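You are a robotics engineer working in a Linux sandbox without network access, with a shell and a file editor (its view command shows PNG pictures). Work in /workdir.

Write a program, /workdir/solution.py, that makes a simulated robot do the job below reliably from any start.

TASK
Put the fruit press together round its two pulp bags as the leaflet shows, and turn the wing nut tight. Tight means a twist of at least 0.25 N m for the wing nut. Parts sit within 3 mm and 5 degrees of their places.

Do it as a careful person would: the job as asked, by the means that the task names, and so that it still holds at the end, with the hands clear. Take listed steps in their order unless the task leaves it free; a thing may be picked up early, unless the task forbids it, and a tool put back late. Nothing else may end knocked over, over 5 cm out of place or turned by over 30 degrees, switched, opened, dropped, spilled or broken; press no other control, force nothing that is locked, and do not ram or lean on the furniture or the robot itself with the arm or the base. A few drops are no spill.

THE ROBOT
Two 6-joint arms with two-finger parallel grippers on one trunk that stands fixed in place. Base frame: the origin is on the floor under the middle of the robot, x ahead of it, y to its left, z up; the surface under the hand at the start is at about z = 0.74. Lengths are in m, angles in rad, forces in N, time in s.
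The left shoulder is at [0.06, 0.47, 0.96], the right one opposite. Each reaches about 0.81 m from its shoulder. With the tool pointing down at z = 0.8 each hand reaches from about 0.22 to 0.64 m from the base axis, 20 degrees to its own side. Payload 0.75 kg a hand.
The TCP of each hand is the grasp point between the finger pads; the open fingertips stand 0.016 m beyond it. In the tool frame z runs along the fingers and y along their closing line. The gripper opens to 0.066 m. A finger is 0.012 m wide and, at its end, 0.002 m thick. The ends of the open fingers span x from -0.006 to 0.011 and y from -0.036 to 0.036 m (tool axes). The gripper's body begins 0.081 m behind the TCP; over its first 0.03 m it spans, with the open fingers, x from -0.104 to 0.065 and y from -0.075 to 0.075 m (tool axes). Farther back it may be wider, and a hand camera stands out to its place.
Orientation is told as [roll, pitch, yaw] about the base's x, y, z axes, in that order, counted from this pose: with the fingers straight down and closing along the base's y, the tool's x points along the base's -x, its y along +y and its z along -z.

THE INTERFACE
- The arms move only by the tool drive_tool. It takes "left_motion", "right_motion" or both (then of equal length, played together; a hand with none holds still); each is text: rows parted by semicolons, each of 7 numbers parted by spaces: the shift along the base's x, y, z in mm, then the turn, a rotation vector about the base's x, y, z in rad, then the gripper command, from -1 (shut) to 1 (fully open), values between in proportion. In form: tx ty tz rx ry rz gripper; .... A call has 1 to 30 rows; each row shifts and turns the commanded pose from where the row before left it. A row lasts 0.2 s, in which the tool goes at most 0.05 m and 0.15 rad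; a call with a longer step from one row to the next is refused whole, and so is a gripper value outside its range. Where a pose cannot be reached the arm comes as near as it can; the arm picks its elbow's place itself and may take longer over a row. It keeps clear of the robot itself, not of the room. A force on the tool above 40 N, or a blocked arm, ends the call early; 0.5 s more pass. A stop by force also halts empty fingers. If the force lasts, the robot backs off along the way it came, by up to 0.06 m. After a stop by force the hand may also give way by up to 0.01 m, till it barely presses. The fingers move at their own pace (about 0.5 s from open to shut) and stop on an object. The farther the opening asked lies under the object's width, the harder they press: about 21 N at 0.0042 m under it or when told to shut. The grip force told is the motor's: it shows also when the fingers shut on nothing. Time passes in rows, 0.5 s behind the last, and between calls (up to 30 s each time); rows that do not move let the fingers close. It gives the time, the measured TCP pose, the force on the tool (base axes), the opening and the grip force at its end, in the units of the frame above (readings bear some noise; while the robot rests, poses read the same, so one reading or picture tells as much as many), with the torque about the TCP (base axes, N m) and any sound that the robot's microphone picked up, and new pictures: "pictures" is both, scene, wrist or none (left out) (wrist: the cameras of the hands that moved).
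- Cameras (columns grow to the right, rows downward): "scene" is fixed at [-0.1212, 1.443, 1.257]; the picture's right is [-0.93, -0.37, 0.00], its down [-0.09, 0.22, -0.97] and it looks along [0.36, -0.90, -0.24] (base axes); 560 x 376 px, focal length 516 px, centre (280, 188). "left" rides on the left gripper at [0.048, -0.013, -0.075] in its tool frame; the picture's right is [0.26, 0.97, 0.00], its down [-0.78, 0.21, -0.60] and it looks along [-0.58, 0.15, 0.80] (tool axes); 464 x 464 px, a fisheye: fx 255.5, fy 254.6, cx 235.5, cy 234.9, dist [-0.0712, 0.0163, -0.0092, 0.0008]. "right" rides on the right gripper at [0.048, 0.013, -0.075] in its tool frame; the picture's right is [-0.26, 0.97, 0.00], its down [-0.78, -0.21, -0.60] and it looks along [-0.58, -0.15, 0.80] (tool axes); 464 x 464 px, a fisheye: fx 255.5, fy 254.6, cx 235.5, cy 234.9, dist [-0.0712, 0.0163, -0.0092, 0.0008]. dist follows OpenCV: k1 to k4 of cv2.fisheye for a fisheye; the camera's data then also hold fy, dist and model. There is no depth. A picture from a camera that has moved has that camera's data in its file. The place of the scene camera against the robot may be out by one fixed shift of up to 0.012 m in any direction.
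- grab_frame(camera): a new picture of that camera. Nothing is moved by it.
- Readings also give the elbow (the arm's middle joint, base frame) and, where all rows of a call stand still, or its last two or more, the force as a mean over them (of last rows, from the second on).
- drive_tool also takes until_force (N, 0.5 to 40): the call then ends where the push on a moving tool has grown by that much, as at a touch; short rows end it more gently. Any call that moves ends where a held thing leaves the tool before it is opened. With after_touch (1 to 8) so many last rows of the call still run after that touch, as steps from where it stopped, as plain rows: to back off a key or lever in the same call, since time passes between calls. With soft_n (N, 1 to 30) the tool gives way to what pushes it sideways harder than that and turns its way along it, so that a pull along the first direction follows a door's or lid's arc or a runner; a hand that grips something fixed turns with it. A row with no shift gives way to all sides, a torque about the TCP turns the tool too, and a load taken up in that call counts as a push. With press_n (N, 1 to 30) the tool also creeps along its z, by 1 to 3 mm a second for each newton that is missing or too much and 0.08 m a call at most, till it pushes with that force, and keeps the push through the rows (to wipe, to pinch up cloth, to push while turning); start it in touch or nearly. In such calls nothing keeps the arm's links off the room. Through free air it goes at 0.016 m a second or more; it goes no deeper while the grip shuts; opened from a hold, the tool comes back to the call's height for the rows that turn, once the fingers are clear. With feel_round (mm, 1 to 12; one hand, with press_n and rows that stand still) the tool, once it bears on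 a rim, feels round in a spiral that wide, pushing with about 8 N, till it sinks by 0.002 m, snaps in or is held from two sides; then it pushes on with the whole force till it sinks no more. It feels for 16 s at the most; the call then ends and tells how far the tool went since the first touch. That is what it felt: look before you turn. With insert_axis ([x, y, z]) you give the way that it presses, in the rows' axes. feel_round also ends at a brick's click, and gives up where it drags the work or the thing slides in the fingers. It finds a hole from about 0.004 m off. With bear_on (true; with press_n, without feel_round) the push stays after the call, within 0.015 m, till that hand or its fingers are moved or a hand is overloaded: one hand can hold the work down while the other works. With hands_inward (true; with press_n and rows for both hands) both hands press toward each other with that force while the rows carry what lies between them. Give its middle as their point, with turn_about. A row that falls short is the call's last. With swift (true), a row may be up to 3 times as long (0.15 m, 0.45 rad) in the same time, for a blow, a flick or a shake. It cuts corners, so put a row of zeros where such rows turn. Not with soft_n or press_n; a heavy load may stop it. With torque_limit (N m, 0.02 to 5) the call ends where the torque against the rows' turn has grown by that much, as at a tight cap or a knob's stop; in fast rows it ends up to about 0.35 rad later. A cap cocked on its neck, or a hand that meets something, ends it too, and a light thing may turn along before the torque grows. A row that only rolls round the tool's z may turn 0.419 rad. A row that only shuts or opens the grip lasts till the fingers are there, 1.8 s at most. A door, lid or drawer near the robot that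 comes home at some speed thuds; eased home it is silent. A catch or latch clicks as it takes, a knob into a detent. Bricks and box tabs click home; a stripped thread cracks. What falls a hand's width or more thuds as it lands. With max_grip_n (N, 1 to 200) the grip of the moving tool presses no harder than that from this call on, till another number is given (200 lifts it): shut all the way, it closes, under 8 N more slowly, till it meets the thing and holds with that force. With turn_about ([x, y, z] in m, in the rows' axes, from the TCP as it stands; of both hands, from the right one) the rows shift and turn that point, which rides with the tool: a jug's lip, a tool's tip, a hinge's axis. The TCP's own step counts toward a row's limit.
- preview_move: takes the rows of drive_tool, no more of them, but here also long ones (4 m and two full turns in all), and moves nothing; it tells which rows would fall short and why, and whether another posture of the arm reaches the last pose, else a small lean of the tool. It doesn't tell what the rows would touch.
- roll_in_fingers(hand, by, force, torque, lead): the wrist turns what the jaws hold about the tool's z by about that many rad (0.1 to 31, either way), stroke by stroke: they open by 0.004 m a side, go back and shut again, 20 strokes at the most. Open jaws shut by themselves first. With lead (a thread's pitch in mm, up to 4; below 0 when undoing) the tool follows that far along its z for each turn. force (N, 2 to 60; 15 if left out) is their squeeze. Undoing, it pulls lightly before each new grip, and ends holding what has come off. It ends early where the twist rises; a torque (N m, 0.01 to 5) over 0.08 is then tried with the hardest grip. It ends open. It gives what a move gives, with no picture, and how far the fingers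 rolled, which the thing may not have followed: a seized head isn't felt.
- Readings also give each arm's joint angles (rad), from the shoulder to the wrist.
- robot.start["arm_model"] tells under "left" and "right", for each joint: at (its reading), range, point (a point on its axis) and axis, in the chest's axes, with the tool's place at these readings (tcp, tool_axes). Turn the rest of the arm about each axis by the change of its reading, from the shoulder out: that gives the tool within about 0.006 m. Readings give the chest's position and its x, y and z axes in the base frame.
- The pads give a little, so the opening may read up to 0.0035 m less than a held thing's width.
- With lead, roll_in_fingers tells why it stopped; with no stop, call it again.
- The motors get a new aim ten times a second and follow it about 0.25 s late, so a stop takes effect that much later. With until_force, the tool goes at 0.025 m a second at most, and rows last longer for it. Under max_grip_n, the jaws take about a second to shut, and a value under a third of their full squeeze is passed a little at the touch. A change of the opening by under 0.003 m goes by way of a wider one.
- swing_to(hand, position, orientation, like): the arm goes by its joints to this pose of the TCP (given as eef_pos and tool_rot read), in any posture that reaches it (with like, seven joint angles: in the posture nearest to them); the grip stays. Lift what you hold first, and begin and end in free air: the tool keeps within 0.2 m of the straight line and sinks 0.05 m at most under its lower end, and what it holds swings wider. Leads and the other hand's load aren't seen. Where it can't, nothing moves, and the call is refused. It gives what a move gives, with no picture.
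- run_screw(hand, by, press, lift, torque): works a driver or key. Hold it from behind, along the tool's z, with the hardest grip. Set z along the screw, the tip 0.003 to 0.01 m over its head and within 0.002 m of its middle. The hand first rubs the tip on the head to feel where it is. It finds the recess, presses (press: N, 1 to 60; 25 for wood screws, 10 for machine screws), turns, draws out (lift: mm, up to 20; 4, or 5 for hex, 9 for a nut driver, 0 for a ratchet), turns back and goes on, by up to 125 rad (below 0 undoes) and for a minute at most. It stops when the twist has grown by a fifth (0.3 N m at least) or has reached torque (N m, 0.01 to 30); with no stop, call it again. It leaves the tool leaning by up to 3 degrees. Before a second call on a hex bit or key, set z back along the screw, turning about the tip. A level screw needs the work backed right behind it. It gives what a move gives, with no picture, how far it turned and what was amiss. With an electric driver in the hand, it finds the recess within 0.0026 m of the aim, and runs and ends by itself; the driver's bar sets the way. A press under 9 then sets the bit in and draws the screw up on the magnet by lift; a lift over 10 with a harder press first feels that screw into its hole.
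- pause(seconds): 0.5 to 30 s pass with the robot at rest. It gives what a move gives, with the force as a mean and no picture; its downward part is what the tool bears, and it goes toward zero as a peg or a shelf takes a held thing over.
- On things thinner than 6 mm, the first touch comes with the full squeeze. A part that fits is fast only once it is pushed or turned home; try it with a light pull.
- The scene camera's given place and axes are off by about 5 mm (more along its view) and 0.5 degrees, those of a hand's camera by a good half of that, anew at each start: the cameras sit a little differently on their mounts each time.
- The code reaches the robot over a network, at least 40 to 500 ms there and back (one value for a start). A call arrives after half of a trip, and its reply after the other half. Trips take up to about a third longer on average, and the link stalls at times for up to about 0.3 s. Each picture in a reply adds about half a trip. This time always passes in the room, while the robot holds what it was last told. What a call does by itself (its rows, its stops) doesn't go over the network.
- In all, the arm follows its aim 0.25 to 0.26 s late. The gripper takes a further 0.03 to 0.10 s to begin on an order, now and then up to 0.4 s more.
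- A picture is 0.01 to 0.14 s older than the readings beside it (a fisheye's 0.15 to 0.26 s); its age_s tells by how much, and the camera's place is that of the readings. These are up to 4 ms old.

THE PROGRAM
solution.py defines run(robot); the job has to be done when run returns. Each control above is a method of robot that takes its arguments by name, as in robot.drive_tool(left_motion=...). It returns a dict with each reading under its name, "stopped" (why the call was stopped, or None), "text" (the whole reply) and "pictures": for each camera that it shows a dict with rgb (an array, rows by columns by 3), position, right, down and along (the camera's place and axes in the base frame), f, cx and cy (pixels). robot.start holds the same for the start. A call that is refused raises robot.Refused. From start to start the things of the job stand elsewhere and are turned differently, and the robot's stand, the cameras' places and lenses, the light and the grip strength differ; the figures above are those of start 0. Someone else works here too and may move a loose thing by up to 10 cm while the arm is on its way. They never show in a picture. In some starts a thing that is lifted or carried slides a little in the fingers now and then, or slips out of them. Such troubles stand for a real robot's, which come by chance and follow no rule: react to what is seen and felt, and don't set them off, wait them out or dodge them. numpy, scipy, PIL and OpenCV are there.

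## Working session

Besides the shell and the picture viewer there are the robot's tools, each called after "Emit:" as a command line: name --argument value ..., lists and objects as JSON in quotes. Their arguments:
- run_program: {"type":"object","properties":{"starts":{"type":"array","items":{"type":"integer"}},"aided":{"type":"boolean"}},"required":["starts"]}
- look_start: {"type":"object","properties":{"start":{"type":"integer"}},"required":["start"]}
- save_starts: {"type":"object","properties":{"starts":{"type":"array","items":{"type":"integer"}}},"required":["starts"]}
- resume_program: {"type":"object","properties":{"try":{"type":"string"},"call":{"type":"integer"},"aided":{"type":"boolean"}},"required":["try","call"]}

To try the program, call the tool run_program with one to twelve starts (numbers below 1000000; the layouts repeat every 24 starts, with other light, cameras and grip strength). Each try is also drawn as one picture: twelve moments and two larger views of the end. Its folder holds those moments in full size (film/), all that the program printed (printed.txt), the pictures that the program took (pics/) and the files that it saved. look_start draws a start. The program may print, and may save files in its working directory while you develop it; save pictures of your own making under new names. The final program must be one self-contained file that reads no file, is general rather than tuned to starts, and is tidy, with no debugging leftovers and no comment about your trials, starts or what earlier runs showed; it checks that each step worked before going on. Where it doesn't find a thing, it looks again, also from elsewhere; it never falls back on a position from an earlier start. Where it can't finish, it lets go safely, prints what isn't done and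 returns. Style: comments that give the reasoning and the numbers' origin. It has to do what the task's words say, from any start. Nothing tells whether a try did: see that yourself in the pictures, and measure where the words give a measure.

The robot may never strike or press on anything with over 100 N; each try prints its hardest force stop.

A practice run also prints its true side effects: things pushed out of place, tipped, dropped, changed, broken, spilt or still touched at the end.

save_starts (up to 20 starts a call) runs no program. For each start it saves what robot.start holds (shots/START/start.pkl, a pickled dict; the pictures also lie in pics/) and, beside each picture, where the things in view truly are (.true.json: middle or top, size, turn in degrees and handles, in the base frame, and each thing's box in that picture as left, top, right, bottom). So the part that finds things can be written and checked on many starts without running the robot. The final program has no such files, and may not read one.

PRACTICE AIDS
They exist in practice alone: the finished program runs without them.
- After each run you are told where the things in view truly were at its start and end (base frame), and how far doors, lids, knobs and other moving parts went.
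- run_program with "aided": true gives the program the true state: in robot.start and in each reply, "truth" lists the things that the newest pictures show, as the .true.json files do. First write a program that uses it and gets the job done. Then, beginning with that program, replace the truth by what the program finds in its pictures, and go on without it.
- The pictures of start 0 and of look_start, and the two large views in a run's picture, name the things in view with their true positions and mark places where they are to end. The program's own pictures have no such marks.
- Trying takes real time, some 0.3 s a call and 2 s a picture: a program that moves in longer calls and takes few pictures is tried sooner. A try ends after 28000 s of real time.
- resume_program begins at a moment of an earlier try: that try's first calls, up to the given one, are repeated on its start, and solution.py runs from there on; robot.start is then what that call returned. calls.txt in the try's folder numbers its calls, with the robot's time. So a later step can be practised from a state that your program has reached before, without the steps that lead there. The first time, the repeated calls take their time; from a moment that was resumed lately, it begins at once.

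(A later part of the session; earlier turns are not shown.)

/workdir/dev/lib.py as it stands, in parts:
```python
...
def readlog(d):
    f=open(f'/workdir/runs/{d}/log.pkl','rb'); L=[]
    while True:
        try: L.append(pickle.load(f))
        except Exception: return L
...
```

```bash
cd /workdir && ls runs | tail -20; ls runs/019_start20 | head -30; cat dev/lib.py dev/shots.py dev/pv.py dev/n.sh dev/tr.py dev/ed.py
```

```text
013_start2
013_start20
014_start20
015_start20
016_start14
016_start17
016_start2
016_start20
017_start14
017_start17
017_start2
017_start20
018_start14
018_start17
018_start2
018_start20
019_start14
019_start17
019_start2
019_start20
calls.txt
film
film.png
log.pkl
notes.txt
pics
printed.txt
shots.pkl
solution.py
state_0.pkl
state_1182.pkl
state_123.pkl
state_145.pkl
state_204.pkl
state_261.pkl
state_312.pkl
state_338.pkl
state_373.pkl
state_411.pkl
state_436.pkl
state_461.pkl
state_484.pkl
state_513.pkl
state_542.pkl
state_558.pkl
state_581.pkl
state_586.pkl
state_593.pkl
state_601.pkl
state_627.pkl
import glob,pickle,sys,time,json,os
for _f in sorted(glob.glob('/workdir/src/*.py')): exec(compile(open(_f).read(),_f,'exec'))
exec(compile(open('/workdir/dev/rec.py').read(),'rec.py','exec'))
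np.set_printoptions(suppress=True,linewidth=190,precision=4)
def readlog(d):
    f=open(f'/workdir/runs/{d}/log.pkl','rb'); L=[]
    while True:
        try: L.append(pickle.load(f))
        except Exception: return L
class Dummy:
    def __init__(s,start): s.start=start
def sheet(ims,out='/workdir/v/a.png',W=1800):
    rows=[[]]
    for i in ims:
        if sum(j.shape[1] for j in rows[-1])+i.shape[1]>W and rows[-1]: rows.append([])
        rows[-1].append(i)
    R=[np.hstack([cv2.copyMakeBorder(np.ascontiguousarray(i),0,max(j.shape[0] for j in r)-i.shape[0],0,2,0) for i in r]) for r in rows]
    w=max(r.shape[1] for r in R); cv2.imwrite(out,np.vstack([cv2.copyMakeBorder(r,0,2,0,w-r.shape[1],0) for r in R])[:,:,::-1])
def overlay(view,items,S=2,gam=0.7,crop=True,cam=None):
    """items: (shape,T) in world"""
    im=cv2.resize((255*(view.image/255.)**gam).astype(np.uint8),None,fx=S,fy=S,interpolation=cv2.INTER_CUBIC); U=[np.zeros((0,2))]
    for sh,T in items:
        s=Sight(view,view.camera if cam is None else cam,Solids()); u=(s.pixels(apply(T,s.visible(sh,T)[:,0]))+.5)*S-.5; U.append(u)
        for p in u: cv2.circle(im,(int(p[0]*16),int(p[1]*16)),14,(0,255,255),-1,cv2.LINE_AA,4)
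    U=np.vstack(U)
    if crop and len(U):
        U=np.clip(U,0,464*S); lo=np.maximum(U.min(0)-25,0).astype(int); hi=(U.max(0)+25).astype(int); im=im[lo[1]:hi[1],lo[0]:hi[0]]
    return np.ascontiguousarray(im[::-1,::-1])
def tune(fn,par,groups,widths=(3,2,2,1.5,1.5,1,1,.8,.8),pd=.003,verbose=True):
    """groups: [[sights,T,doubt]]; fits shape parameters (dict) and poses together"""
    keys=list(par); p0=np.array([par[k] for k in keys],float); p=p0.copy(); n=len(keys); T0=[g[1] for g in groups]
    for width in widths:
        shapes=[fn(**dict(zip(keys,p+1e-5*e))) for e in np.vstack([np.zeros(n),np.eye(n)])]; data=[]
        for sights,T,doubt in groups:
            F=[]
            for s in sights:
                eye=apply(inv(T),s.eye); O=[sh.outline(eye) for sh in shapes]; e=O[0]; W=apply(T,e[:,0])
                ok=s.view.shows(s.pixels(W))&~shapes[0].solids.hide(eye,e[:,0])&~s.screens.hide(s.eye,W,skin=-.0005)
                if ok.sum()<5: continue
                J,wh,st=s.measure(e[ok],T,max(3,int(2.5*width)),shapes[0].plain and shapes[0].material)
                Jp=np.stack([(((o[ok,0]-e[ok,0])/1e-5@T[:3,:3].T)*J[:,:3]).sum(1) for o in O[1:]],1)
                F.append((J,Jp,wh,st))
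            data.append([np.concatenate(x) for x in zip(*F)] if F else None)
        dp=np.zeros(n); X=np.zeros((len(groups),6))
        for it in range(5):
            H=np.eye(n)/pd**2; g=-(p+dp-p0)/pd**2; keep=[]
            for i,(d,(sg,T,doubt)) in enumerate(zip(data,groups)):
                if d is None: keep.append(None); continue
                J,Jp,wh,st=d; off=wh-(J@X[i]+Jp@dp)[:,None]; pull=st**2*np.exp(-.5*(off/width)**2); tot=pull.sum(1); w=tot/(tot+.003)/width**2; r=(pull*off).sum(1)/(tot+1e-12)
                P=np.linalg.inv(doubt); A=J.T@(J*w[:,None])+P; B=J.T@(Jp*w[:,None]); a=J.T@(w*r)-P@(gap(T,T0[i])+X[i]); Ai=np.linalg.inv(A)
                H+=Jp.T@(Jp*w[:,None])-B.T@Ai@B; g+=Jp.T@(w*r)-B.T@Ai@a; keep.append((Ai,B,a))
            st_=np.linalg.solve(H,g); dp+=st_
            for i,k in enumerate(keep):
                if k: X[i]+=k[0]@(k[2]-k[1]@st_)
        p+=dp
        for i,g_ in enumerate(groups): g_[1]=nudged(g_[1],X[i])
    if verbose: print(' '.join('%s=%.4f(%.1f)'%(k,v,s*1e3) for k,v,s in zip(keys,p,np.sqrt(np.diag(np.linalg.inv(H))))))
    return dict(zip(keys,p))
def load(d):
    """arms, views (with .call, .truth) of a logged run"""
    L=readlog(d); st=L[0][2]; arms=[Arm(Dummy(st),h) for h in('left','right')]; V=[]
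    for a in arms: find_mount(a,st['pictures'][a.side])
    for i,(n,kw,r) in enumerate(L[1:],1):
        if n=='grab_frame':
            if kw['camera']=='scene': continue
            a=arms[kw['camera']=='right']; v=View(a,r['pictures'][a.side]); v.call=i; v.truth=r.get('truth'); V.append(v)
        elif 'left_eef_pos' in r:
            for a in arms: a.take(r)
    return arms,V
SH={s.name:s for s in (SCREEN,BAG,STAVE,HOOP,PLATE,WASHER,NUT)}; SH['press pan']=PAN
def true_pose(t):
    """(shape, level pose) from a truth entry; the tilt's direction is not told"""
    s=SH[t['name']]; yaw=(t['yaw']+{PAN:-90,BAG:90,STAVE:90,HOOP:-90}.get(s,0))*DEG
    c={PAN:(.0155,0,.1),BAG:(.0275,0,.04),STAVE:(0,0,.055),HOOP:(0,0,.0205),SCREEN:(0,0,.011),PLATE:(0,0,.025),WASHER:(0,0,.003),NUT:(0,0,.018)}[s]
    return s,pose(np.array(t['centre'])-rz(yaw)@c,rz(yaw))
def truth_of(k):
    T={}
    for f in ('scene','left','right'):
        for t in json.load(open(f'/workdir/shots/{k%24}/pics/000_{f}.true.json'))['things']:
            if t['name'] in SH: T[(t['name'],*t['centre'])]=t
    return list(T.values())
def labelled(k,LAB={}):
    if not LAB: LAB.update(pickle.load(open('/workdir/dev/lab.pkl','rb')))
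    arms,V=load(f'012_start{k}')
    for a,(o,m) in zip(arms,LAB[k]['cal']): a.offset,a.mount=o,m
    S=dict(SH,pan=PAN)
    return arms,V,[Thing(S[n],T) for n,T,e,t in LAB[k]['things']]
PAL=np.array([(0,0,0),(60,60,60),(255,255,255),(240,220,170),(120,80,40),(255,150,0),(0,160,0),(255,0,0),(255,100,255),(255,255,0),(120,200,255)],np.uint8)
def culprit(room,arm,q):
    b,r=arm_balls(arm,q,max(arm.opening,arm.grip)); n=len(b); w=()
    if arm.load: b=np.vstack([b,apply(arm.fk(q)@arm.load[1],arm.load[0].shape.skin)]); r=np.r_[r,np.zeros(len(b)-n)]; w=[arm.load[0]]
    d=room.distance(b,w)-r; i=d.argmin(); o=min((t for t in room.things if t not in w),key=lambda t:t.shape.bulk.distance(apply(inv(t.T),b[i:i+1]))[0])
    return '%.1fmm %s%d at %s near %s'%(d[i]*1e3,'load' if i>=n else 'ball',i,b[i].round(3),o.shape.name)
class Replay:
    """plays a run's logged replies back, from call n on"""
    def __init__(s,d,n):
        s.L=readlog(d); s.first=int(open(f'/workdir/runs/{d}/notes.txt').read().split()[0]) if s.L[0][2].get('t',0)>1 else 0
        s.start=s.L[0][2]; s.n=n; s.t=0; s.o=sys.stdout; s.Refused=KeyError; Rec.me=s
    def __getattr__(s,name):
        def call(**kw):
            s.n+=1
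            if s.n-s.first>=len(s.L): raise EOFError
            nm,k,r=s.L[s.n-s.first]
            if nm!=name: raise EOFError((s.n,nm,name))
            return r
        return call
def replay(d,n):
    Replay(d,n); return restore(f'/workdir/runs/{d}/state_{n}.pkl')
def resumed(d):
    w=open(f'/workdir/runs/{d}/notes.txt').read().split(); Replay(d,int(w[0])); return restore(w[2])
def shots(d,sel=lambda n,tag,name:True):
    """(call, tag, view, camera, items) for the fits that a run noted"""
    L=readlog(d); w=open(f'/workdir/runs/{d}/notes.txt').read().split(); first=int(w[0]) if w[1]=='resumed' else 0
    f=open(f'/workdir/runs/{d}/shots.pkl','rb'); S=dict(SH,pan=PAN); out=[]
    class A: pass
    while True:
        try: n,tag,side,cam,mount,op,items=pickle.load(f)
        except EOFError: return out
        if sel(n,tag,items[0][0]):
            a=A(); a.read=None; a.opening=op; a.mount=mount; a.side=side; k=n-first
            while side not in (L[k][2].get('pictures') or {}): k-=1
            v=View(a,L[k][2]['pictures'][side]); out.append((n,tag,v,cam,[(S[s],T) for s,T in items]))
"""shots.py run scale (call numbers | tag | name)..."""
exec(open('/workdir/dev/lib.py').read())
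d,S,*keys=sys.argv[1:]; ims=[]
nums=[k for k in keys if k.isdigit()]; words=[k for k in keys if not k.isdigit()]
for n,tag,v,cam,items in shots(d,lambda n,tag,name:(not nums or str(n) in nums) and all(w in tag+name for w in words))[:24]:
    im=overlay(v,items,float(S),cam=cam); cv2.putText(im,'%d %s'%(n,tag),(2,12),0,.45,(255,255,0)); ims.append(im)
sheet(ims)
"""pv.py scale run:call ...: the pictures of these calls, upright"""
exec(open('/workdir/dev/lib.py').read())
S=float(sys.argv[1]); ims=[]; C={}
for a in sys.argv[2:]:
    d,n=a.split(':'); d=d if '_' in d else last; last=d; n=int(n)
    if d not in C: C={d:readlog(d)}
    L=C[d]; w=open(f'/workdir/runs/{d}/notes.txt').read().split(); k=n-(int(w[0]) if w[1]=='resumed' else 0)
    while not L[k][2].get('pictures'): k-=1
    for p in L[k][2]['pictures'].values():
        im=cv2.resize((255*(p['rgb'][::-1,::-1]/255.)**.75).astype(np.uint8),None,fx=S,fy=S,interpolation=cv2.INTER_CUBIC); cv2.putText(im,a[-12:],(2,12),0,.45,(255,255,0)); ims.append(im)
sheet(ims,W=1900)
#!/bin/bash
# n.sh run from to [pattern of lines to leave out]
awk -v a=${2:-0} -v b=${3:-99999} '$1+0>=a && $1+0<=b && $2!="miss" && $2!="pan"' runs/$1/notes.txt | grep -v '^ ' | grep -Ev "${4:-zzz}" | cut -c1-150
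"""tr.py run name [from to]: how the true places of the named things changed"""
exec(open('/workdir/dev/lib.py').read())
d,name,*r=sys.argv[1:]; a,b=map(int,r) if r else (0,9999); L=readlog(d); w=open(f'/workdir/runs/{d}/notes.txt').read().split(); first=int(w[0]) if w[1]=='resumed' else 0
seen=[]
for i,(n,kw,rep) in enumerate(L,first):
    for t in rep.get('truth') or []:
        if name in t['name']:
            k=np.r_[np.array(t['centre'])*1e3,t['yaw']/2,t['tilt']/1.5]
            if all(norm(k-s)>2.5 for s in seen):
                seen.append(k)
                if a<=i<=b: print(i,n[:5],t['name'][-6:],t['centre'],t['yaw'],t['tilt'])
"""ed(file, old, new, ...) : exact replacements"""
def ed(f,*a):
    import glob
    f=glob.glob('/workdir/src/'+f+'*')[0] if '/' not in f else f; s=open(f).read()
    for o,n in zip(a[::2],a[1::2]):
        if isinstance(o,tuple):
            i=s.index(o[0]); j=s.index(o[1],i+(o[0]!=o[1])) if o[1] else len(s); s=s[:i]+n+s[j:]
        else:
            assert s.count(o)==1,(s.count(o),o); s=s.replace(o,n)
    open(f,'w').write(s)
```

```bash
cd /workdir && sh dev/n.sh 019_start20 440 720 'miss|down' | cut -c1-200 | head -120
```

```text
446 shut 0.0077 0.009 [0.7 -0.3 1.0 3.5 8.0 -4.4]
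448 held 2 1.6 1.8 0.378 0.918 59 [0.1 1.4 2.5 -18.7 5.5 -1.2]
448    true held [-5.7 -1.8 2.9] yaw -1 tilt 0 0.5
448 put stave left True 0.0439 0
451 held 0 1.6 1.6 0.266 0.893 47 [-0.1 -0.2 0.1 3.3 -0.3 1.8]
451    true held [-5.0 -0.6 1.6] yaw 0 tilt 0 0.3
457 push 2.7 2.6 (3.4 -5.8 13.1)
461 check 0.519 0.936 54 [1.7 -0.6 1.3 -0.9 -13.9 -6.6]
461    true check [-4.6 -0.4 1.9] yaw 0 tilt 0 0.8
461 checkpoint stave t 700.8
461 next stave [0.006] [0.006] 0
464 pick stave left 3 0.247 0.75 84 [-0.3 1.4 -0.2 11.1 7.7 8.4]
464    true pick [-5.2 -2.9 2.0] yaw 0 tilt 0 0.8
469 shut 0.0077 0.009 [0.2 0.1 0.0 -0.4 -0.9 5.6]
471 held 9 1.5 1.7 0.352 0.73 61 [-0.7 0.8 12.2 -3.7 -34.1 0.1]
471    true held [-5.7 -2.0 14.3] yaw 0 tilt 0 1.2
471 put stave left True 0.173 0
475 held 0 1.6 1.7 0.396 0.819 60 [-1.5 0.4 0.0 -2.3 -10.0 7.5]
475    true held [-5.3 0.1 12.3] yaw 0 tilt 1 1.1
484 check 0.452 0.902 73 [-0.1 -1.7 -0.5 -12.2 -1.2 -3.6]
484    true check [-5.0 0.3 2.7] yaw 0 tilt 0 0.8
484 checkpoint basket hoop t 732.5
484 next basket hoop [0.006] [0.006] 0
489 pick basket hoop right 3 0.605 0.796 205 [0.2 -0.6 -1.0 -4.2 12.1 5.4]
489    true pick [-4.5 3.1 1.0] yaw 0 tilt 0 0.7
496 shut 0.0075 0.006 [0.7 0.1 1.0 1.4 -7.1 -4.4]
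498 held 0 1.6 1.7 0.394 0.627 137 [1.0 0.6 1.1 -19.2 26.4 2.2]
498    true held [-3.7 4.3 1.2] yaw 0 tilt 2 2.6
498 put basket hoop right True 0.0215 0
501 held 0 1.7 1.7 0.458 0.712 137 [0.1 0.3 -0.1 -3.6 3.2 1.5]
501    true held [-5.5 1.9 -0.4] yaw 0 tilt 1 0.5
509 push 4.8 4.1 (1.5 1.9 11.0)
509 caught -0.0015 [-2.1 -0.5 -2.6 1.0 4.5 -1.6]
513 check 0.549 0.735 194 [2.0 1.0 1.7 -7.1 -5.1 0.6]
513    true check [-5.9 0.9 1.3] yaw 0 tilt 0 0.4
513 checkpoint pressing plate t 777.7
513 next pressing plate [0.006] [0.006] 0
517 pick pressing plate right 3 0.624 0.86 146 [0.8 1.6 0.1 0.6 -4.9 0.6]
517    true pick [-4.0 0.6 -0.2] yaw 5 tilt 0 0.2
522 shut 0.0392 0.04 [0.6 -0.2 0.4 0.1 -2.3 10.6]
524 held 0 1.8 1.8 0.417 0.835 106 [-0.0 0.3 -0.8 -3.3 1.2 0.7]
524    true held [-3.2 0.4 -0.3] yaw 4 tilt 0 0.1
524 put pressing plate right True 0.0273 0
527 held 0 1.8 1.8 0.52 0.834 103 [0.3 -0.1 0.3 3.4 -0.4 -0.7]
527    true held [-4.5 0.6 -1.1] yaw -5 tilt 0 0.3
531 push 2.7 0.522 (0.5 0.5 1.2)
538 push 3.1 3.0 (-1.1 0.1 13.4)
542 check 0.53 0.855 134 [0.2 0.4 0.7 -1.8 -11.5 2.3]
542    true check [-4.5 0.4 0.2] yaw -4 tilt 0 0.6
542 checkpoint thrust washer t 819.0
542 next thrust washer [1.7] [1.7] 0
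542 relay thrust washer 1.7 2.1
546 pick thrust washer left 7 0.66 0.986 71 [0.6 -1.3 -0.8 5.3 0.9 0.5]
546    true pick [-5.1 -0.6 2.4] yaw 4 tilt 0 0.4
551 shut 0.0398 0.042 [-2.2 1.0 1.0 0.1 10.5 -1.6]
553 held 0 1.9 2.0 0.57 0.945 55 [0.3 0.2 -2.4 -1.1 14.9 0.2]
553    true held [-5.4 -1.6 0.4] yaw 2 tilt 0 1.1
553 put thrust washer left True 0.108 0
556 held 0 1.8 1.9 0.508 0.828 58 [0.8 -0.1 1.0 -5.4 18.7 2.4]
556    true held [-4.5 -1.8 -0.3] yaw 1 tilt 1 1.5
556 TROUBLE the pan is not where it was
558 checkpoint thrust washer t 850.7
578 TROUBLE the pan is not to be seen
581 checkpoint thrust washer t 914.9
586 checkpoint thrust washer t 923.0
586 put thrust washer left True 0.0494 0
591 held 0 1.9 1.9 0.524 0.86 57 [0.1 -0.0 0.4 1.1 18.4 -0.5]
591    true held [-4.8 -1.3 0.4] yaw 1 tilt 0 1.2
591 TROUBLE the pan is not where it was
593 checkpoint thrust washer t 945.2
598 stopped stopped in row 7 (left hand): the held thing left the tool; the commanded pose is now the measured one 0
598 TROUBLE the thrust washer slipped out of the fingers
601 checkpoint thrust washer t 963.8
624 TROUBLE the pan is not to be seen
627 checkpoint thrust washer t 1025.9
633 checkpoint thrust washer t 1041.8
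642 refound thrust washer 0.889 [0.009 0.018 -0.010] 0.00846
642 checkpoint thrust washer t 1063.8
642 next thrust washer [2.1] [2.1] 0
642 relay thrust washer 2.1 2.3
646 pick thrust washer left 8 0.657 0.986 70 [-0.7 1.0 -0.1 2.4 0.6 -0.6]
646    true pick [-5.4 0.2 2.7] yaw -3 tilt 180 0.5
655 shut 0 0.042 [-1.1 -0.7 0.8 2.3 -1.1 3.5]
658 checkpoint thrust washer t 1093.3
714 stock () (thrust washer)
```

View /workdir/runs/019_start20/film.png

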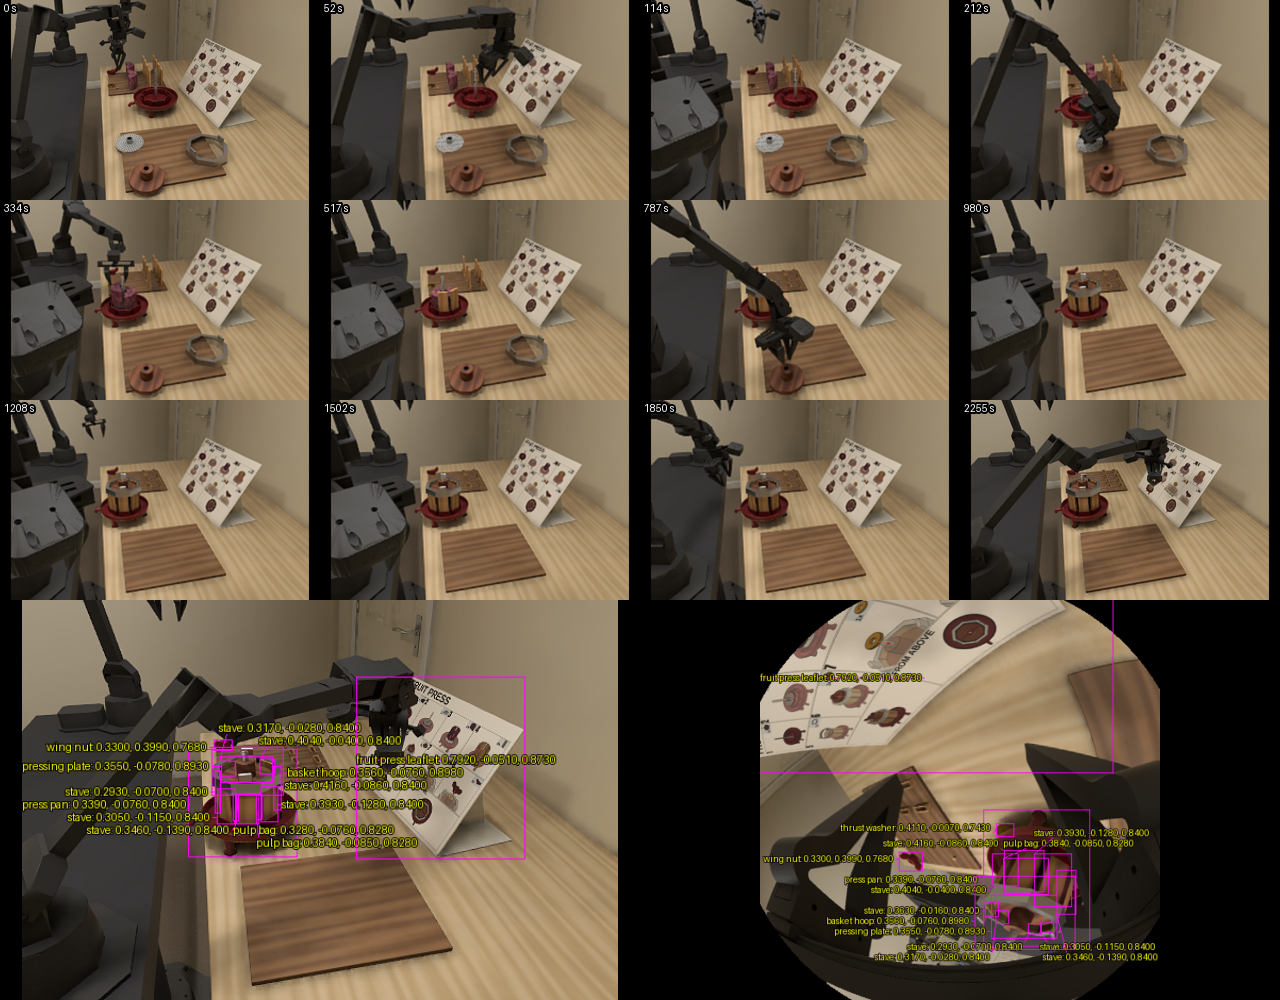

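```bash
cd /workdir && python dev/pv.py 1.3 019_start20:513 :527 :542 :546 :556 :646 && ls start0 start0/pics
```

```text
start0:
pics

start0/pics:
000_left.json
000_left.png
000_right.json
000_right.png
000_scene.json
000_scene.png
```

View /workdir/v/a.png

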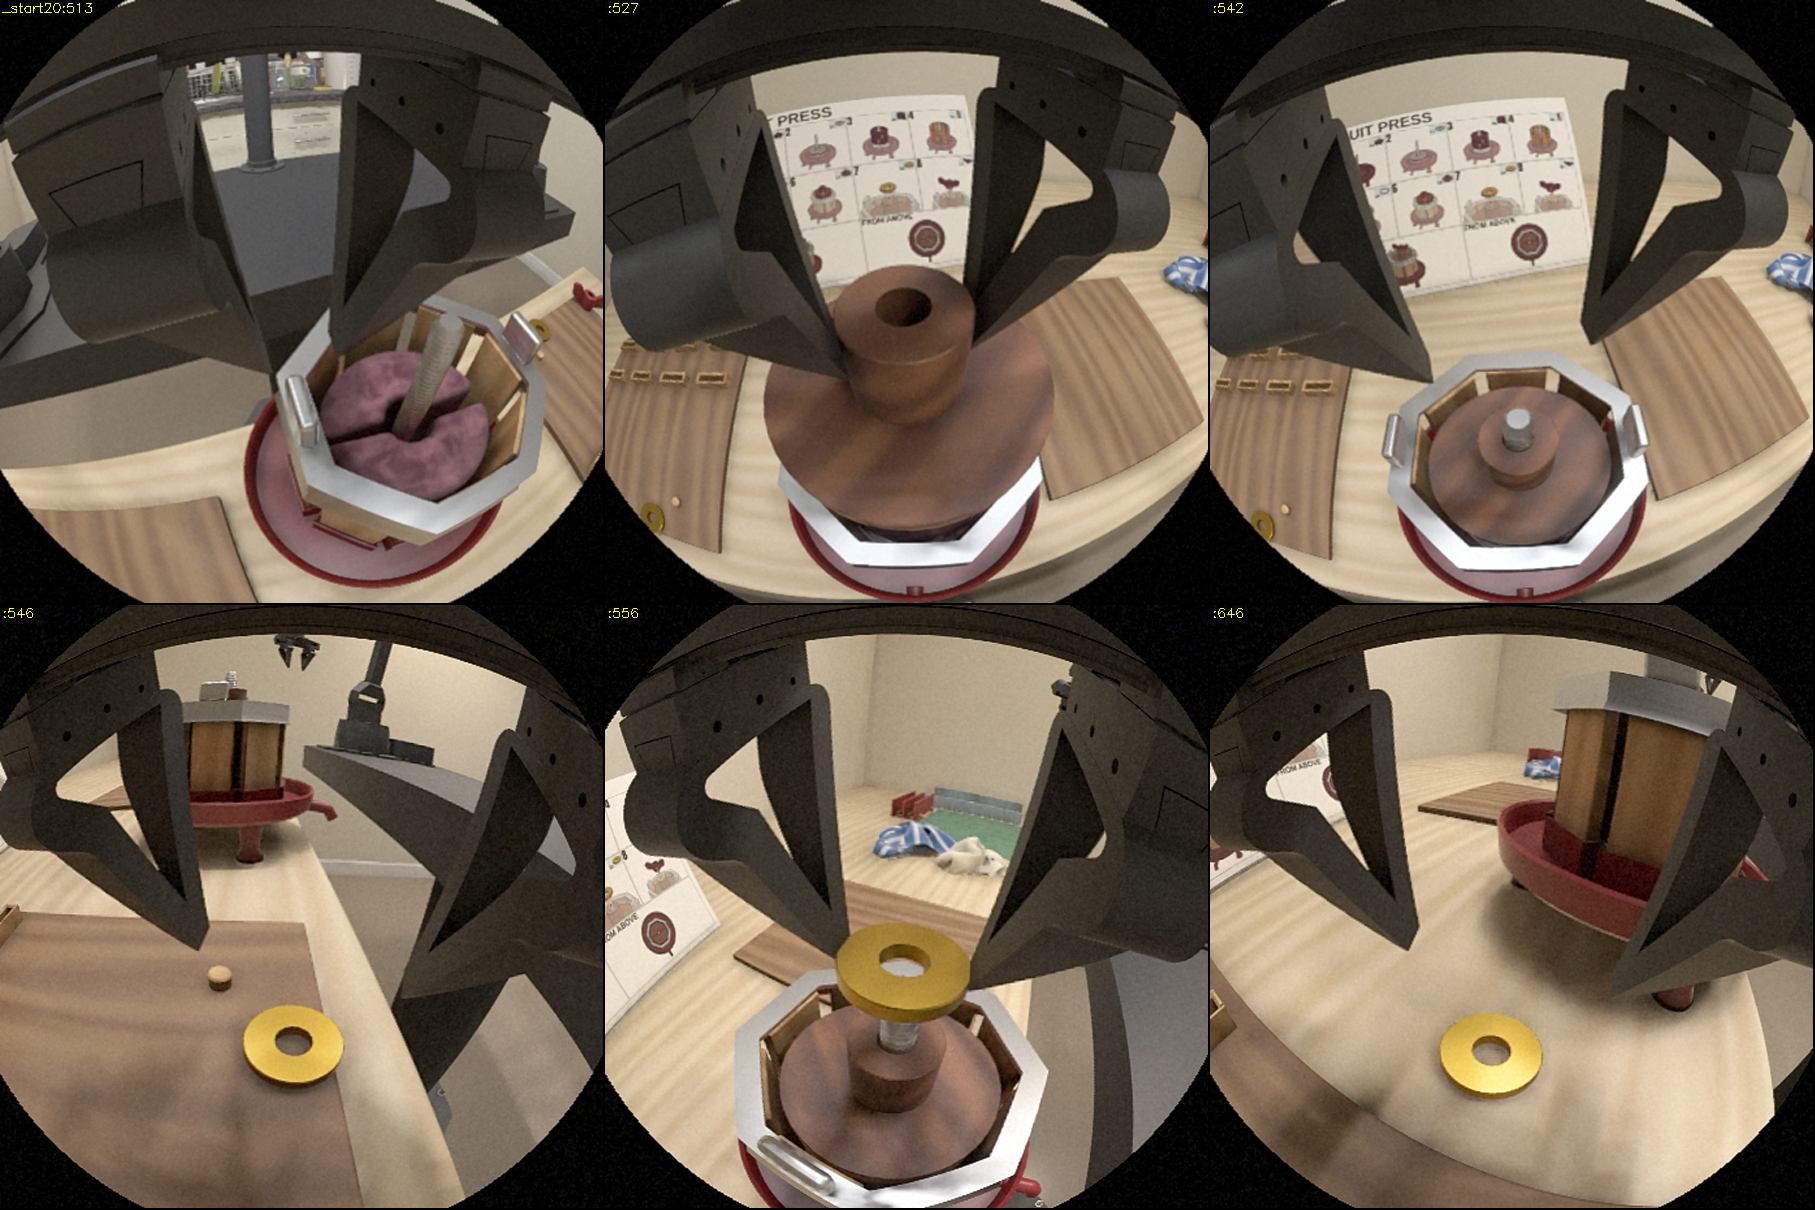

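```bash
cd /workdir && awk '$1>=646 && $1<=658' runs/019_start20/notes.txt | cut -c1-160; python dev/tr.py 019_start20 washer 540 700; sed -n '646,658p' runs/019_start20/calls.txt | cut -c1-260; python - <<'E'
exec(open('/workdir/dev/lib.py').read())
L=readlog('019_start20')
for i in range(593,600): print(i,L[i][0],{k:(v if len(str(v))<60 else str(v).count(';')+1) for k,v in L[i][1].items()},L[i][2].get('left_eef_pos'),L[i][2].get('left_opening'),L[i][2].get('stopped'))
print(L[598][2]['text'])
E
```

```text
646 pick thrust washer left 8 0.657 0.986 70 [-0.7 1.0 -0.1 2.4 0.6 -0.6]
646    true pick [-5.4 0.2 2.7] yaw -3 tilt 180 0.5
648 miss [-1.3 -3.3 -0.2 -8.2 -3.7 -3.1]
649 miss [-2.0 -1.7 -0.9 0.5 -2.1 -4.8]
650 miss [-0.9 -0.9 -0.1 0.9 -3.9 -4.0]
651 miss [-1.1 -0.5 -0.5 2.2 -4.5 -7.6]
653 down [-0.8 0.6 0.1 9.6 -2.1 -0.7]
654 down [-1.0 -0.5 0.3 3.8 -2.6 -0.7]
655 shut 0 0.042 [-1.1 -0.7 0.8 2.3 -1.1 3.5]
655 TROUBLE the thrust washer was missed by the fingers
658 checkpoint thrust washer t 1093.3
551 drive washer [0.312, 0.227, 0.753] -35.0 0
552 drive washer [0.309, 0.228, 0.798] -35.0 0
554 drive washer [0.354, -0.016, 1.019] -6.0 1
555 drive washer [0.355, -0.076, 0.958] -7.0 1
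558 drive washer [0.354, -0.072, 1.002] -7.0 1
559 drive washer [0.34, -0.025, 0.964] 34.0 28
561 drive washer [0.339, 0.036, 1.019] 36.0 29
562 drive washer [0.362, 0.023, 0.927] 159.0 75
563 drive washer [0.42, 0.071, 0.865] -119.0 63
565 drive washer [0.359, 0.077, 0.861] 127.0 75
566 drive washer [0.33, 0.085, 0.858] 6.0 44
568 drive washer [0.398, 0.549, 1.006] 78.0 31
569 drive washer [0.202, 0.721, 1.088] 137.0 25
575 drive washer [0.201, 0.722, 1.091] 137.0 25
589 drive washer [0.549, 0.312, 1.03] 54.0 9
590 drive washer [0.354, -0.078, 0.959] 8.0 0
593 drive washer [0.352, -0.075, 1.005] 8.0 1
594 drive washer [0.311, -0.042, 0.958] 70.0 29
596 drive washer [0.312, 0.018, 1.019] 70.0 32
597 drive washer [0.372, 0.032, 0.906] -171.0 74
598 drive washer [0.404, 0.074, 0.743] 94.0 180
655 drive washer [0.411, -0.007, 0.743] 88.0 180
646 1080.0 s grab_frame
647 1081.1 s drive_tool
648 1082.3 s drive_tool
649 1083.3 s drive_tool
650 1084.3 s drive_tool
651 1085.3 s drive_tool
652 1086.3 s drive_tool
653 1087.7 s drive_tool
654 1088.7 s drive_tool
655 1089.7 s drive_tool
656 1090.7 s drive_tool
657 1091.7 s drive_tool
658 1093.3 s drive_tool
593 drive_tool {'left_motion': 5} [0.3533, -0.0677, 1.0228] 0.0396 None
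594 drive_tool {'left_motion': 18} [0.3182, -0.0341, 0.9771] 0.0396 None
595 grab_frame {'camera': 'left'} None None None
596 drive_tool {'left_motion': 4} [0.3178, 0.0257, 1.0391] 0.0396 None
597 drive_tool {'left_motion': 30} [0.3817, 0.0507, 0.9233] 0.0396 None
598 drive_tool {'left_motion': 12} [0.4049, 0.0707, 0.9] 0.0 stopped in row 7 (left hand): the held thing left the tool; the commanded pose is now the measured one
599 drive_tool {'left_motion': 2} [0.4049, 0.07, 0.9004] 0.0 None
t: 959.8
left_eef_pos: [0.4049, 0.0707, 0.9]
left_tool_rot: [1.03, 0.232, 2.782]
left_force: [-2.8, 2.2, -1.5]
left_wrist_torque: [0.04, 0.06, 0.22]
left_opening: 0.0
left_finger_force: 25.6
left_joint angles: [0.543, 0.557, 0.0, 1.67, 1.299, 1.021, 2.379]
left_elbow: [0.2391, 0.362, 1.1828]
right_eef_pos: [0.2092, -0.7255, 1.1069]
right_tool_rot: [0.007, 0.003, -1.063]
right_force: [0.8, -1.7, 1.4]
right_wrist_torque: [0.03, -0.03, -0.07]
right_opening: 0.0656
right_finger_force: 0.1
right_joint angles: [-1.047, -0.199, 0.0, 1.632, 0.007, 1.71, 0.016]
right_elbow: [0.06, -0.4691, 1.2661]
left joints allow a turn about the tool's z of: [5.411, -0.698]
chest position: [-0.0002, -0.0, 0.9601]
chest axes: [[1.0, 0.0, 0.0], [0.0, 1.0, 0.0], [0.0, 0.0, 1.0]]
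heard: thud
stopped in row 7 (left hand): the held thing left the tool; the commanded pose is now the measured one
```

```bash
cd /workdir && grep -h -E "TROUBLE|stopped|refound" runs/01[6-9]_*/notes.txt | cut -c1-120 | sed 's/^[0-9]* //' | sort | uniq -c | sort -rn | head -30; sh dev/n.sh 019_start17 270 330 'down' | head -60; python dev/tr.py 019_start17 stave 200 700
```

```text
     23 TROUBLE no room to put the pulp bag down
     19 TROUBLE the pan is not to be seen
      7 TROUBLE the pan is not where it was
      5    raise Trouble("the %s arm stopped (%s)" % (self.side, self.reply["stopped"] or "out of reach"))
      3 TROUBLE the stave is not where it was
      3 TROUBLE the pulp bag was in the way of the fingers
      2 stopped stopped in row 1 (right hand): it sank and bears again, or is held from two sides; the commanded pose is now
      2 TROUBLE the basket hoop was missed by the fingers
      2 TROUBLE not to be found: thrust washer
      2 <run_path>.Trouble: the left arm stopped (out of reach)
      1 stopped stopped in row 7 (left hand): the held thing left the tool; the commanded pose is now the measured one 0
      1 stopped stopped in row 6 (left hand): the held thing left the tool; the commanded pose is now the measured one 0
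      1 stopped stopped in row 5 (left hand): the held thing left the tool; the commanded pose is now the measured one 0
      1 refound thrust washer 0.889 [0.009 0.018 -0.010] 0.00846
      1 refound stave 0.649 [0.001 -0.001 0.053] 0.0125
      1 refound stave 0.539 [-0.001 0.002 0.052] 0.00873
      1 refound stave 0.492 [-0.001 0.001 0.052] 0.00213
      1 refound pulp bag 0.55 [-0.010 -0.002 0.010] 1.5
      1 refound pulp bag 0.491 [0.021 -0.001 0.010] 1.6
      1 refound pulp bag 0.449 [0.020 -0.049 0.009] 1.6
      1 refound basket hoop 0.774 [-0.000 0.001 0.019] 0.0106
      1 refound basket hoop 0.663 [-0.000 -0.002 0.019] 0.0145
      1 TROUBLE the thrust washer was missed by the fingers
      1 TROUBLE the thrust washer slipped out of the fingers
      1 TROUBLE the stave was in the way of the fingers
      1 TROUBLE the pulp bag slipped out of the fingers
      1 TROUBLE the pulp bag is not where it was
      1 <run_path>.Trouble: the right arm stopped (stopped in row 1 (right hand): it sank and bears again, or is held from two s
      1 <run_path>.Trouble: the right arm stopped (out of reach)
      1 <run_path>.Trouble: the left arm stopped (stopped in row 1 (left hand): it sank and bears again, or is held from two sid
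272 shut 0.0079 0.009 [0.7 -0.6 -0.1 8.6 -1.0 6.7]
274 held 16 1.5 1.7 0.405 0.721 64 [-0.6 1.8 14.0 -12.1 -49.0 10.8]
274    true held [3.8 -0.7 14.5] yaw -1 tilt 1 2.7
274 put stave left True 0.168 0
278 held 0 1.6 1.6 0.451 0.807 63 [0.4 -0.3 -0.9 3.3 9.9 6.5]
278    true held [-0.2 1.9 14.7] yaw 0 tilt 3 0.9
287 push 9.2 8.6 (2.5 -8.1 11.4)
287 caught -0.0015 [-1.5 6.0 -7.1 25.4 9.0 1.4]
289 put stave left True 0.0253 0
291 held 0 1.5 1.6 0.384 0.692 64 [4.7 -0.9 -1.1 7.9 43.7 2.0]
291    true held [-0.0 2.0 15.5] yaw 0 tilt 6 2.7
296 push 8.7 8.8 (-1.7 1.1 10.5)
296 caught -0.0015 [0.1 7.5 -7.3 25.2 8.6 -3.9]
298 put stave left True 0.00272 0
300 held 0 1.7 1.8 0.478 0.805 64 [7.2 0.2 -1.6 -2.6 60.7 -0.6]
300    true held [0.6 0.7 15.4] yaw 0 tilt 8 3.9
300 put stave left True 0.0057 0
302 held 0 1.7 1.8 0.458 0.787 64 [0.4 0.0 -0.7 0.0 9.4 0.8]
302    true held [-0.2 1.8 14.9] yaw 0 tilt 4 0.9
311 push 6.9 -0.189 (1.4 -3.9 4.9)
315 check 0.535 0.846 63 [0.3 0.5 0.5 8.8 0.0 0.9]
315    true check [-0.2 0.8 2.0] yaw -1 tilt 0 0.6
320 pick stave right 3 0.536 0.831 63 [0.6 0.6 0.6 7.3 4.0 -6.1]
320    true pick [-0.8 0.8 1.8] yaw -1 tilt 0 0.7
327 shut 0.0077 0.009 [-0.6 -1.5 1.7 -5.6 2.0 2.2]
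329 held 0 1.8 1.8 0.446 0.794 53 [-0.3 0.5 0.4 -0.2 0.1 5.2]
329    true held [-0.8 0.7 2.5] yaw 0 tilt 0 0.7
329 put stave right True 0.034 0
219 drive stave [0.589, 0.153, 0.846] -90.0 0
221 drive stave [0.596, 0.151, 0.905] -90.0 5
222 drive stave [0.265, -0.017, 1.001] -102.0 1
223 drive stave [0.298, -0.062, 0.878] -97.0 0
225 drive stave [0.296, -0.064, 0.866] -97.0 1
227 drive stave [0.297, -0.063, 0.858] -97.0 1
228 drive stave [0.297, -0.063, 0.852] -97.0 0
229 drive stave [0.297, -0.063, 0.847] -97.0 0
230 drive stave [0.297, -0.063, 0.84] -97.0 0
246 drive stave [0.298, -0.064, 0.883] -97.0 0
248 drive stave [0.282, -0.089, 0.956] -97.0 7
249 drive stave [0.355, -0.163, 0.937] -142.0 1
250 drive stave [0.399, -0.121, 0.877] -142.0 0
252 drive stave [0.397, -0.121, 0.868] -143.0 1
253 drive stave [0.396, -0.121, 0.856] -143.0 1
254 drive stave [0.396, -0.121, 0.851] -143.0 1
255 drive stave [0.396, -0.121, 0.84] -143.0 1
273 drive stave [0.524, 0.368, 0.847] -91.0 1
275 drive stave [0.481, 0.325, 0.909] -91.0 1
276 drive stave [0.274, -0.018, 0.951] -98.0 3
277 drive stave [0.294, -0.062, 0.892] -98.0 3
279 drive stave [0.297, -0.063, 0.877] -97.0 3
280 drive stave [0.296, -0.061, 0.879] -97.0 3
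284 drive stave [0.297, -0.062, 0.868] -97.0 2
285 drive stave [0.296, -0.061, 0.861] -97.0 3
287 drive stave [0.297, -0.064, 0.86] -97.0 5
289 drive stave [0.296, -0.062, 0.894] -97.0 5
290 drive stave [0.295, -0.059, 0.891] -98.0 6
294 drive stave [0.297, -0.063, 0.863] -97.0 3
298 drive stave [0.296, -0.064, 0.897] -97.0 6
299 drive stave [0.297, -0.058, 0.892] -97.0 8
303 drive stave [0.296, -0.063, 0.881] -97.0 3
310 drive stave [0.296, -0.066, 0.858] -97.0 5
311 drive stave [0.296, -0.066, 0.851] -97.0 4
330 drive stave [0.247, -0.063, 0.895] -98.0 1
331 drive stave [0.3, -0.134, 0.887] 173.0 1
332 drive stave [0.351, -0.134, 0.877] 172.0 1
334 drive stave [0.35, -0.134, 0.868] 173.0 1
335 drive stave [0.35, -0.133, 0.857] 173.0 1
336 drive stave [0.35, -0.133, 0.85] 173.0 1
337 drive stave [0.35, -0.133, 0.84] 173.0 1
353 drive stave [0.525, 0.152, 0.849] -90.0 1
355 drive stave [0.523, 0.091, 0.91] -90.0 1
356 drive stave [0.418, -0.079, 0.879] -98.0 0
358 drive stave [0.423, -0.078, 0.863] -98.0 0
361 drive stave [0.421, -0.077, 0.864] -98.0 1
363 drive stave [0.422, -0.079, 0.854] -97.0 1
364 drive stave [0.422, -0.079, 0.851] -97.0 1
365 drive stave [0.422, -0.079, 0.848] -97.0 1
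366 drive stave [0.421, -0.079, 0.84] -98.0 1
379 drive stave [0.591, 0.296, 0.848] -91.0 0
381 drive stave [0.603, 0.294, 0.99] -91.0 14
382 drive stave [0.406, -0.034, 0.878] -53.0 1
384 drive stave [0.409, -0.032, 0.866] -52.0 0
385 drive stave [0.41, -0.034, 0.864] -52.0 1
387 drive stave [0.408, -0.033, 0.856] -53.0 0
388 drive stave [0.408, -0.033, 0.847] -52.0 0
389 drive stave [0.409, -0.033, 0.84] -52.0 0
407 drive stave [0.591, 0.223, 0.847] -91.0 0
409 drive stave [0.287, -0.06, 1.062] -53.0 13
410 drive stave [0.266, -0.066, 0.939] -53.0 0
411 drive stave [0.307, -0.108, 0.876] -53.0 1
413 drive stave [0.309, -0.11, 0.867] -53.0 0
415 drive stave [0.309, -0.108, 0.865] -52.0 0
417 drive stave [0.31, -0.109, 0.854] -52.0 1
418 drive stave [0.31, -0.11, 0.847] -52.0 1
419 drive stave [0.31, -0.11, 0.84] -52.0 1
434 drive stave [0.525, 0.297, 0.848] -91.0 0
436 drive stave [0.491, 0.262, 0.86] -91.0 1
437 drive stave [0.309, -0.005, 0.914] -143.0 2
438 drive stave [0.319, -0.021, 0.89] -143.0 2
440 drive stave [0.323, -0.019, 0.885] -142.0 3
441 drive stave [0.324, -0.021, 0.883] -142.0 3
444 drive stave [0.322, -0.02, 0.874] -142.0 3
445 drive stave [0.321, -0.019, 0.866] -142.0 3
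446 drive stave [0.321, -0.02, 0.861] -142.0 3
449 drive stave [0.163, -0.008, 0.463] 142.0 135
450 drive stave [0.295, -0.047, 0.004] -158.0 90
463 drive stave [0.524, 0.225, 0.847] -91.0 0
465 drive stave [0.402, 0.027, 0.888] -8.0 1
466 drive stave [0.366, -0.009, 0.877] -8.0 1
468 drive stave [0.367, -0.01, 0.88] -7.0 2
469 drive stave [0.367, -0.009, 0.868] -7.0 2
470 drive stave [0.367, -0.01, 0.864] -7.0 2
471 drive stave [0.368, -0.01, 0.852] -7.0 1
473 drive stave [0.367, -0.009, 0.84] -8.0 0
486 drive stave [0.588, 0.367, 0.846] -91.0 0
488 drive stave [0.268, -0.009, 1.021] -99.0 2
489 drive stave [0.236, -0.062, 0.949] -97.0 2
490 drive stave [0.297, -0.064, 0.891] -97.0 2
494 drive stave [0.296, -0.06, 0.883] -97.0 4
497 drive stave [0.297, -0.061, 0.872] -97.0 3
502 drive stave [0.292, -0.079, 0.85] -96.0 26
522 drive stave [0.294, -0.079, 0.85] -99.0 25
524 drive stave [0.312, -0.109, 0.84] -53.0 3
527 drive stave [0.292, -0.081, 0.848] -96.0 29
538 drive stave [0.294, -0.081, 0.847] -98.0 30
546 drive stave [0.292, -0.082, 0.846] -97.0 31
550 drive stave [0.293, -0.084, 0.844] -98.0 34
561 drive stave [0.291, -0.086, 0.843] -95.0 37
563 drive stave [0.29, -0.088, 0.842] -95.0 41
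```

```bash
cd /workdir && sh dev/n.sh 019_start17 428 505 'xxxx' | head -70; python dev/shots.py 019_start17 2.2 274 278 436 439 488 491
```

```text
428 pick stave left 3 0.381 0.766 84 [-0.8 1.1 0.1 8.2 7.5 12.4]
428    true pick [2.7 -2.6 1.2] yaw 0 tilt 0 1.3
431 down [-1.0 0.3 -0.1 -1.1 0.6 2.5]
432 down [-1.2 0.1 -0.4 -1.3 0.6 -0.2]
433 shut 0.0077 0.009 [-0.5 0.2 0.2 -1.2 0.7 4.7]
435 held 17 1.3 1.8 0.406 0.788 64 [-2.4 0.5 12.3 -1.9 -53.3 2.7]
435    true held [2.7 -0.5 13.0] yaw -1 tilt 0 1.6
435 put stave left True 0.0198 0
439 held 9 1.3 1.4 0.337 0.601 64 [-0.9 0.6 6.6 -3.3 -20.0 5.4]
439    true held [1.3 2.3 20.4] yaw -1 tilt 2 1.1
444 down 0.0155 [0.6 -0.7 0.1 5.5 -6.0 -3.8] (5.7 -10.1 2.4)
445 down 0.0085 [0.7 -1.1 1.3 5.6 -6.0 -2.8] (2.7 -3.6 2.5)
447 push 3.8 3.6 (-3.0 6.1 4.2)
447 caught -0.0015 [0.3 1.4 -2.1 14.5 -2.9 -2.7]
451 check 0 0.161 63 [-2.2 1.1 -0.7 6.9 34.7 6.4]
451    true check [-11.3 -86.9 2.7] yaw 89 tilt 0 1.9
451 checkpoint stave t 778.4
451 next stave [0.006 0.006] [0.006 0.006] 1
454 pick stave left 3 0.525 0.845 84 [0.5 -1.0 -0.1 -6.0 -3.6 -12.8]
454    true pick [2.2 -0.5 1.9] yaw 0 tilt 0 0.5
460 down [-0.2 0.7 0.6 -2.5 8.7 -0.0]
461 down [-0.7 0.6 -0.0 -5.7 8.8 -0.5]
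462 shut 0.0077 0.009 [-0.3 0.7 0.5 -4.7 6.9 -0.2]
464 held 2 1.4 1.7 0.363 0.868 62 [1.2 0.3 -1.1 -5.2 12.9 0.1]
464    true held [2.2 -1.4 1.1] yaw -1 tilt 0 0.7
464 put stave left True 0.0472 0
467 held 16 1.5 1.7 0.234 0.732 44 [0.6 0.2 14.0 -3.0 -32.0 9.0]
467    true held [-0.5 0.3 15.4] yaw -1 tilt 1 2.0
469 down 0.0155 [-0.3 0.3 1.0 -0.3 0.2 -1.2] (0.5 -0.5 1.3)
470 down 0.0085 [-0.6 0.7 -2.3 1.6 -0.0 -1.2] (1.8 -2.1 3.0)
471 down -0.0015 [-2.0 0.3 -0.8 -0.0 4.5 -2.9] (1.5 -1.6 2.1)
475 check 0.389 0.951 54 [0.8 -0.4 0.9 -5.1 -16.5 -6.2]
475    true check [0.5 1.3 1.6] yaw -1 tilt 0 1.0
475 checkpoint stave t 813.5
475 next stave [0.006] [0.006] 0
478 pick stave left 3 0.264 0.708 84 [-0.3 0.1 0.1 2.2 -0.5 1.1]
478    true pick [3.7 -1.5 1.9] yaw 0 tilt 0 0.1
483 down [1.4 -0.1 0.2 -5.5 1.2 -0.1]
484 down [1.0 -0.2 -1.4 -7.7 3.2 -1.0]
485 shut 0.0079 0.009 [1.8 0.0 -0.7 -7.5 -0.5 5.8]
487 held 17 1.5 1.7 0.39 0.73 63 [-0.0 1.0 9.5 -7.7 -36.1 8.2]
487    true held [3.8 -1.9 11.2] yaw -1 tilt 0 2.0
487 put stave left True 0.179 0
491 held 18 1.6 1.7 0.437 0.784 68 [-0.1 0.3 7.6 -0.9 -14.2 7.2]
491    true held [0.4 2.3 20.5] yaw 0 tilt 2 1.2
497 down 0.0155 [0.3 -0.7 1.4 -4.8 -0.9 -1.3] (8.1 -19.2 0.8)
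498 down 0.0085 [0.3 -0.9 1.8 -4.8 -0.9 -3.2] (6.1 -13.1 2.0)
500 push 5.0 5.1 (-7.3 12.6 -2.2)
500 caught -0.0015 [-0.1 -2.6 -3.6 -1.3 0.6 0.5]
504 check 0.424 0.703 52 [1.4 -1.5 -2.0 11.6 -61.3 5.0]
504    true check [-2.7 -12.3 14.6] yaw 1 tilt 26 3.6
504 checkpoint basket hoop t 857.3
504 next basket hoop [0.006] [0.006] 0
```

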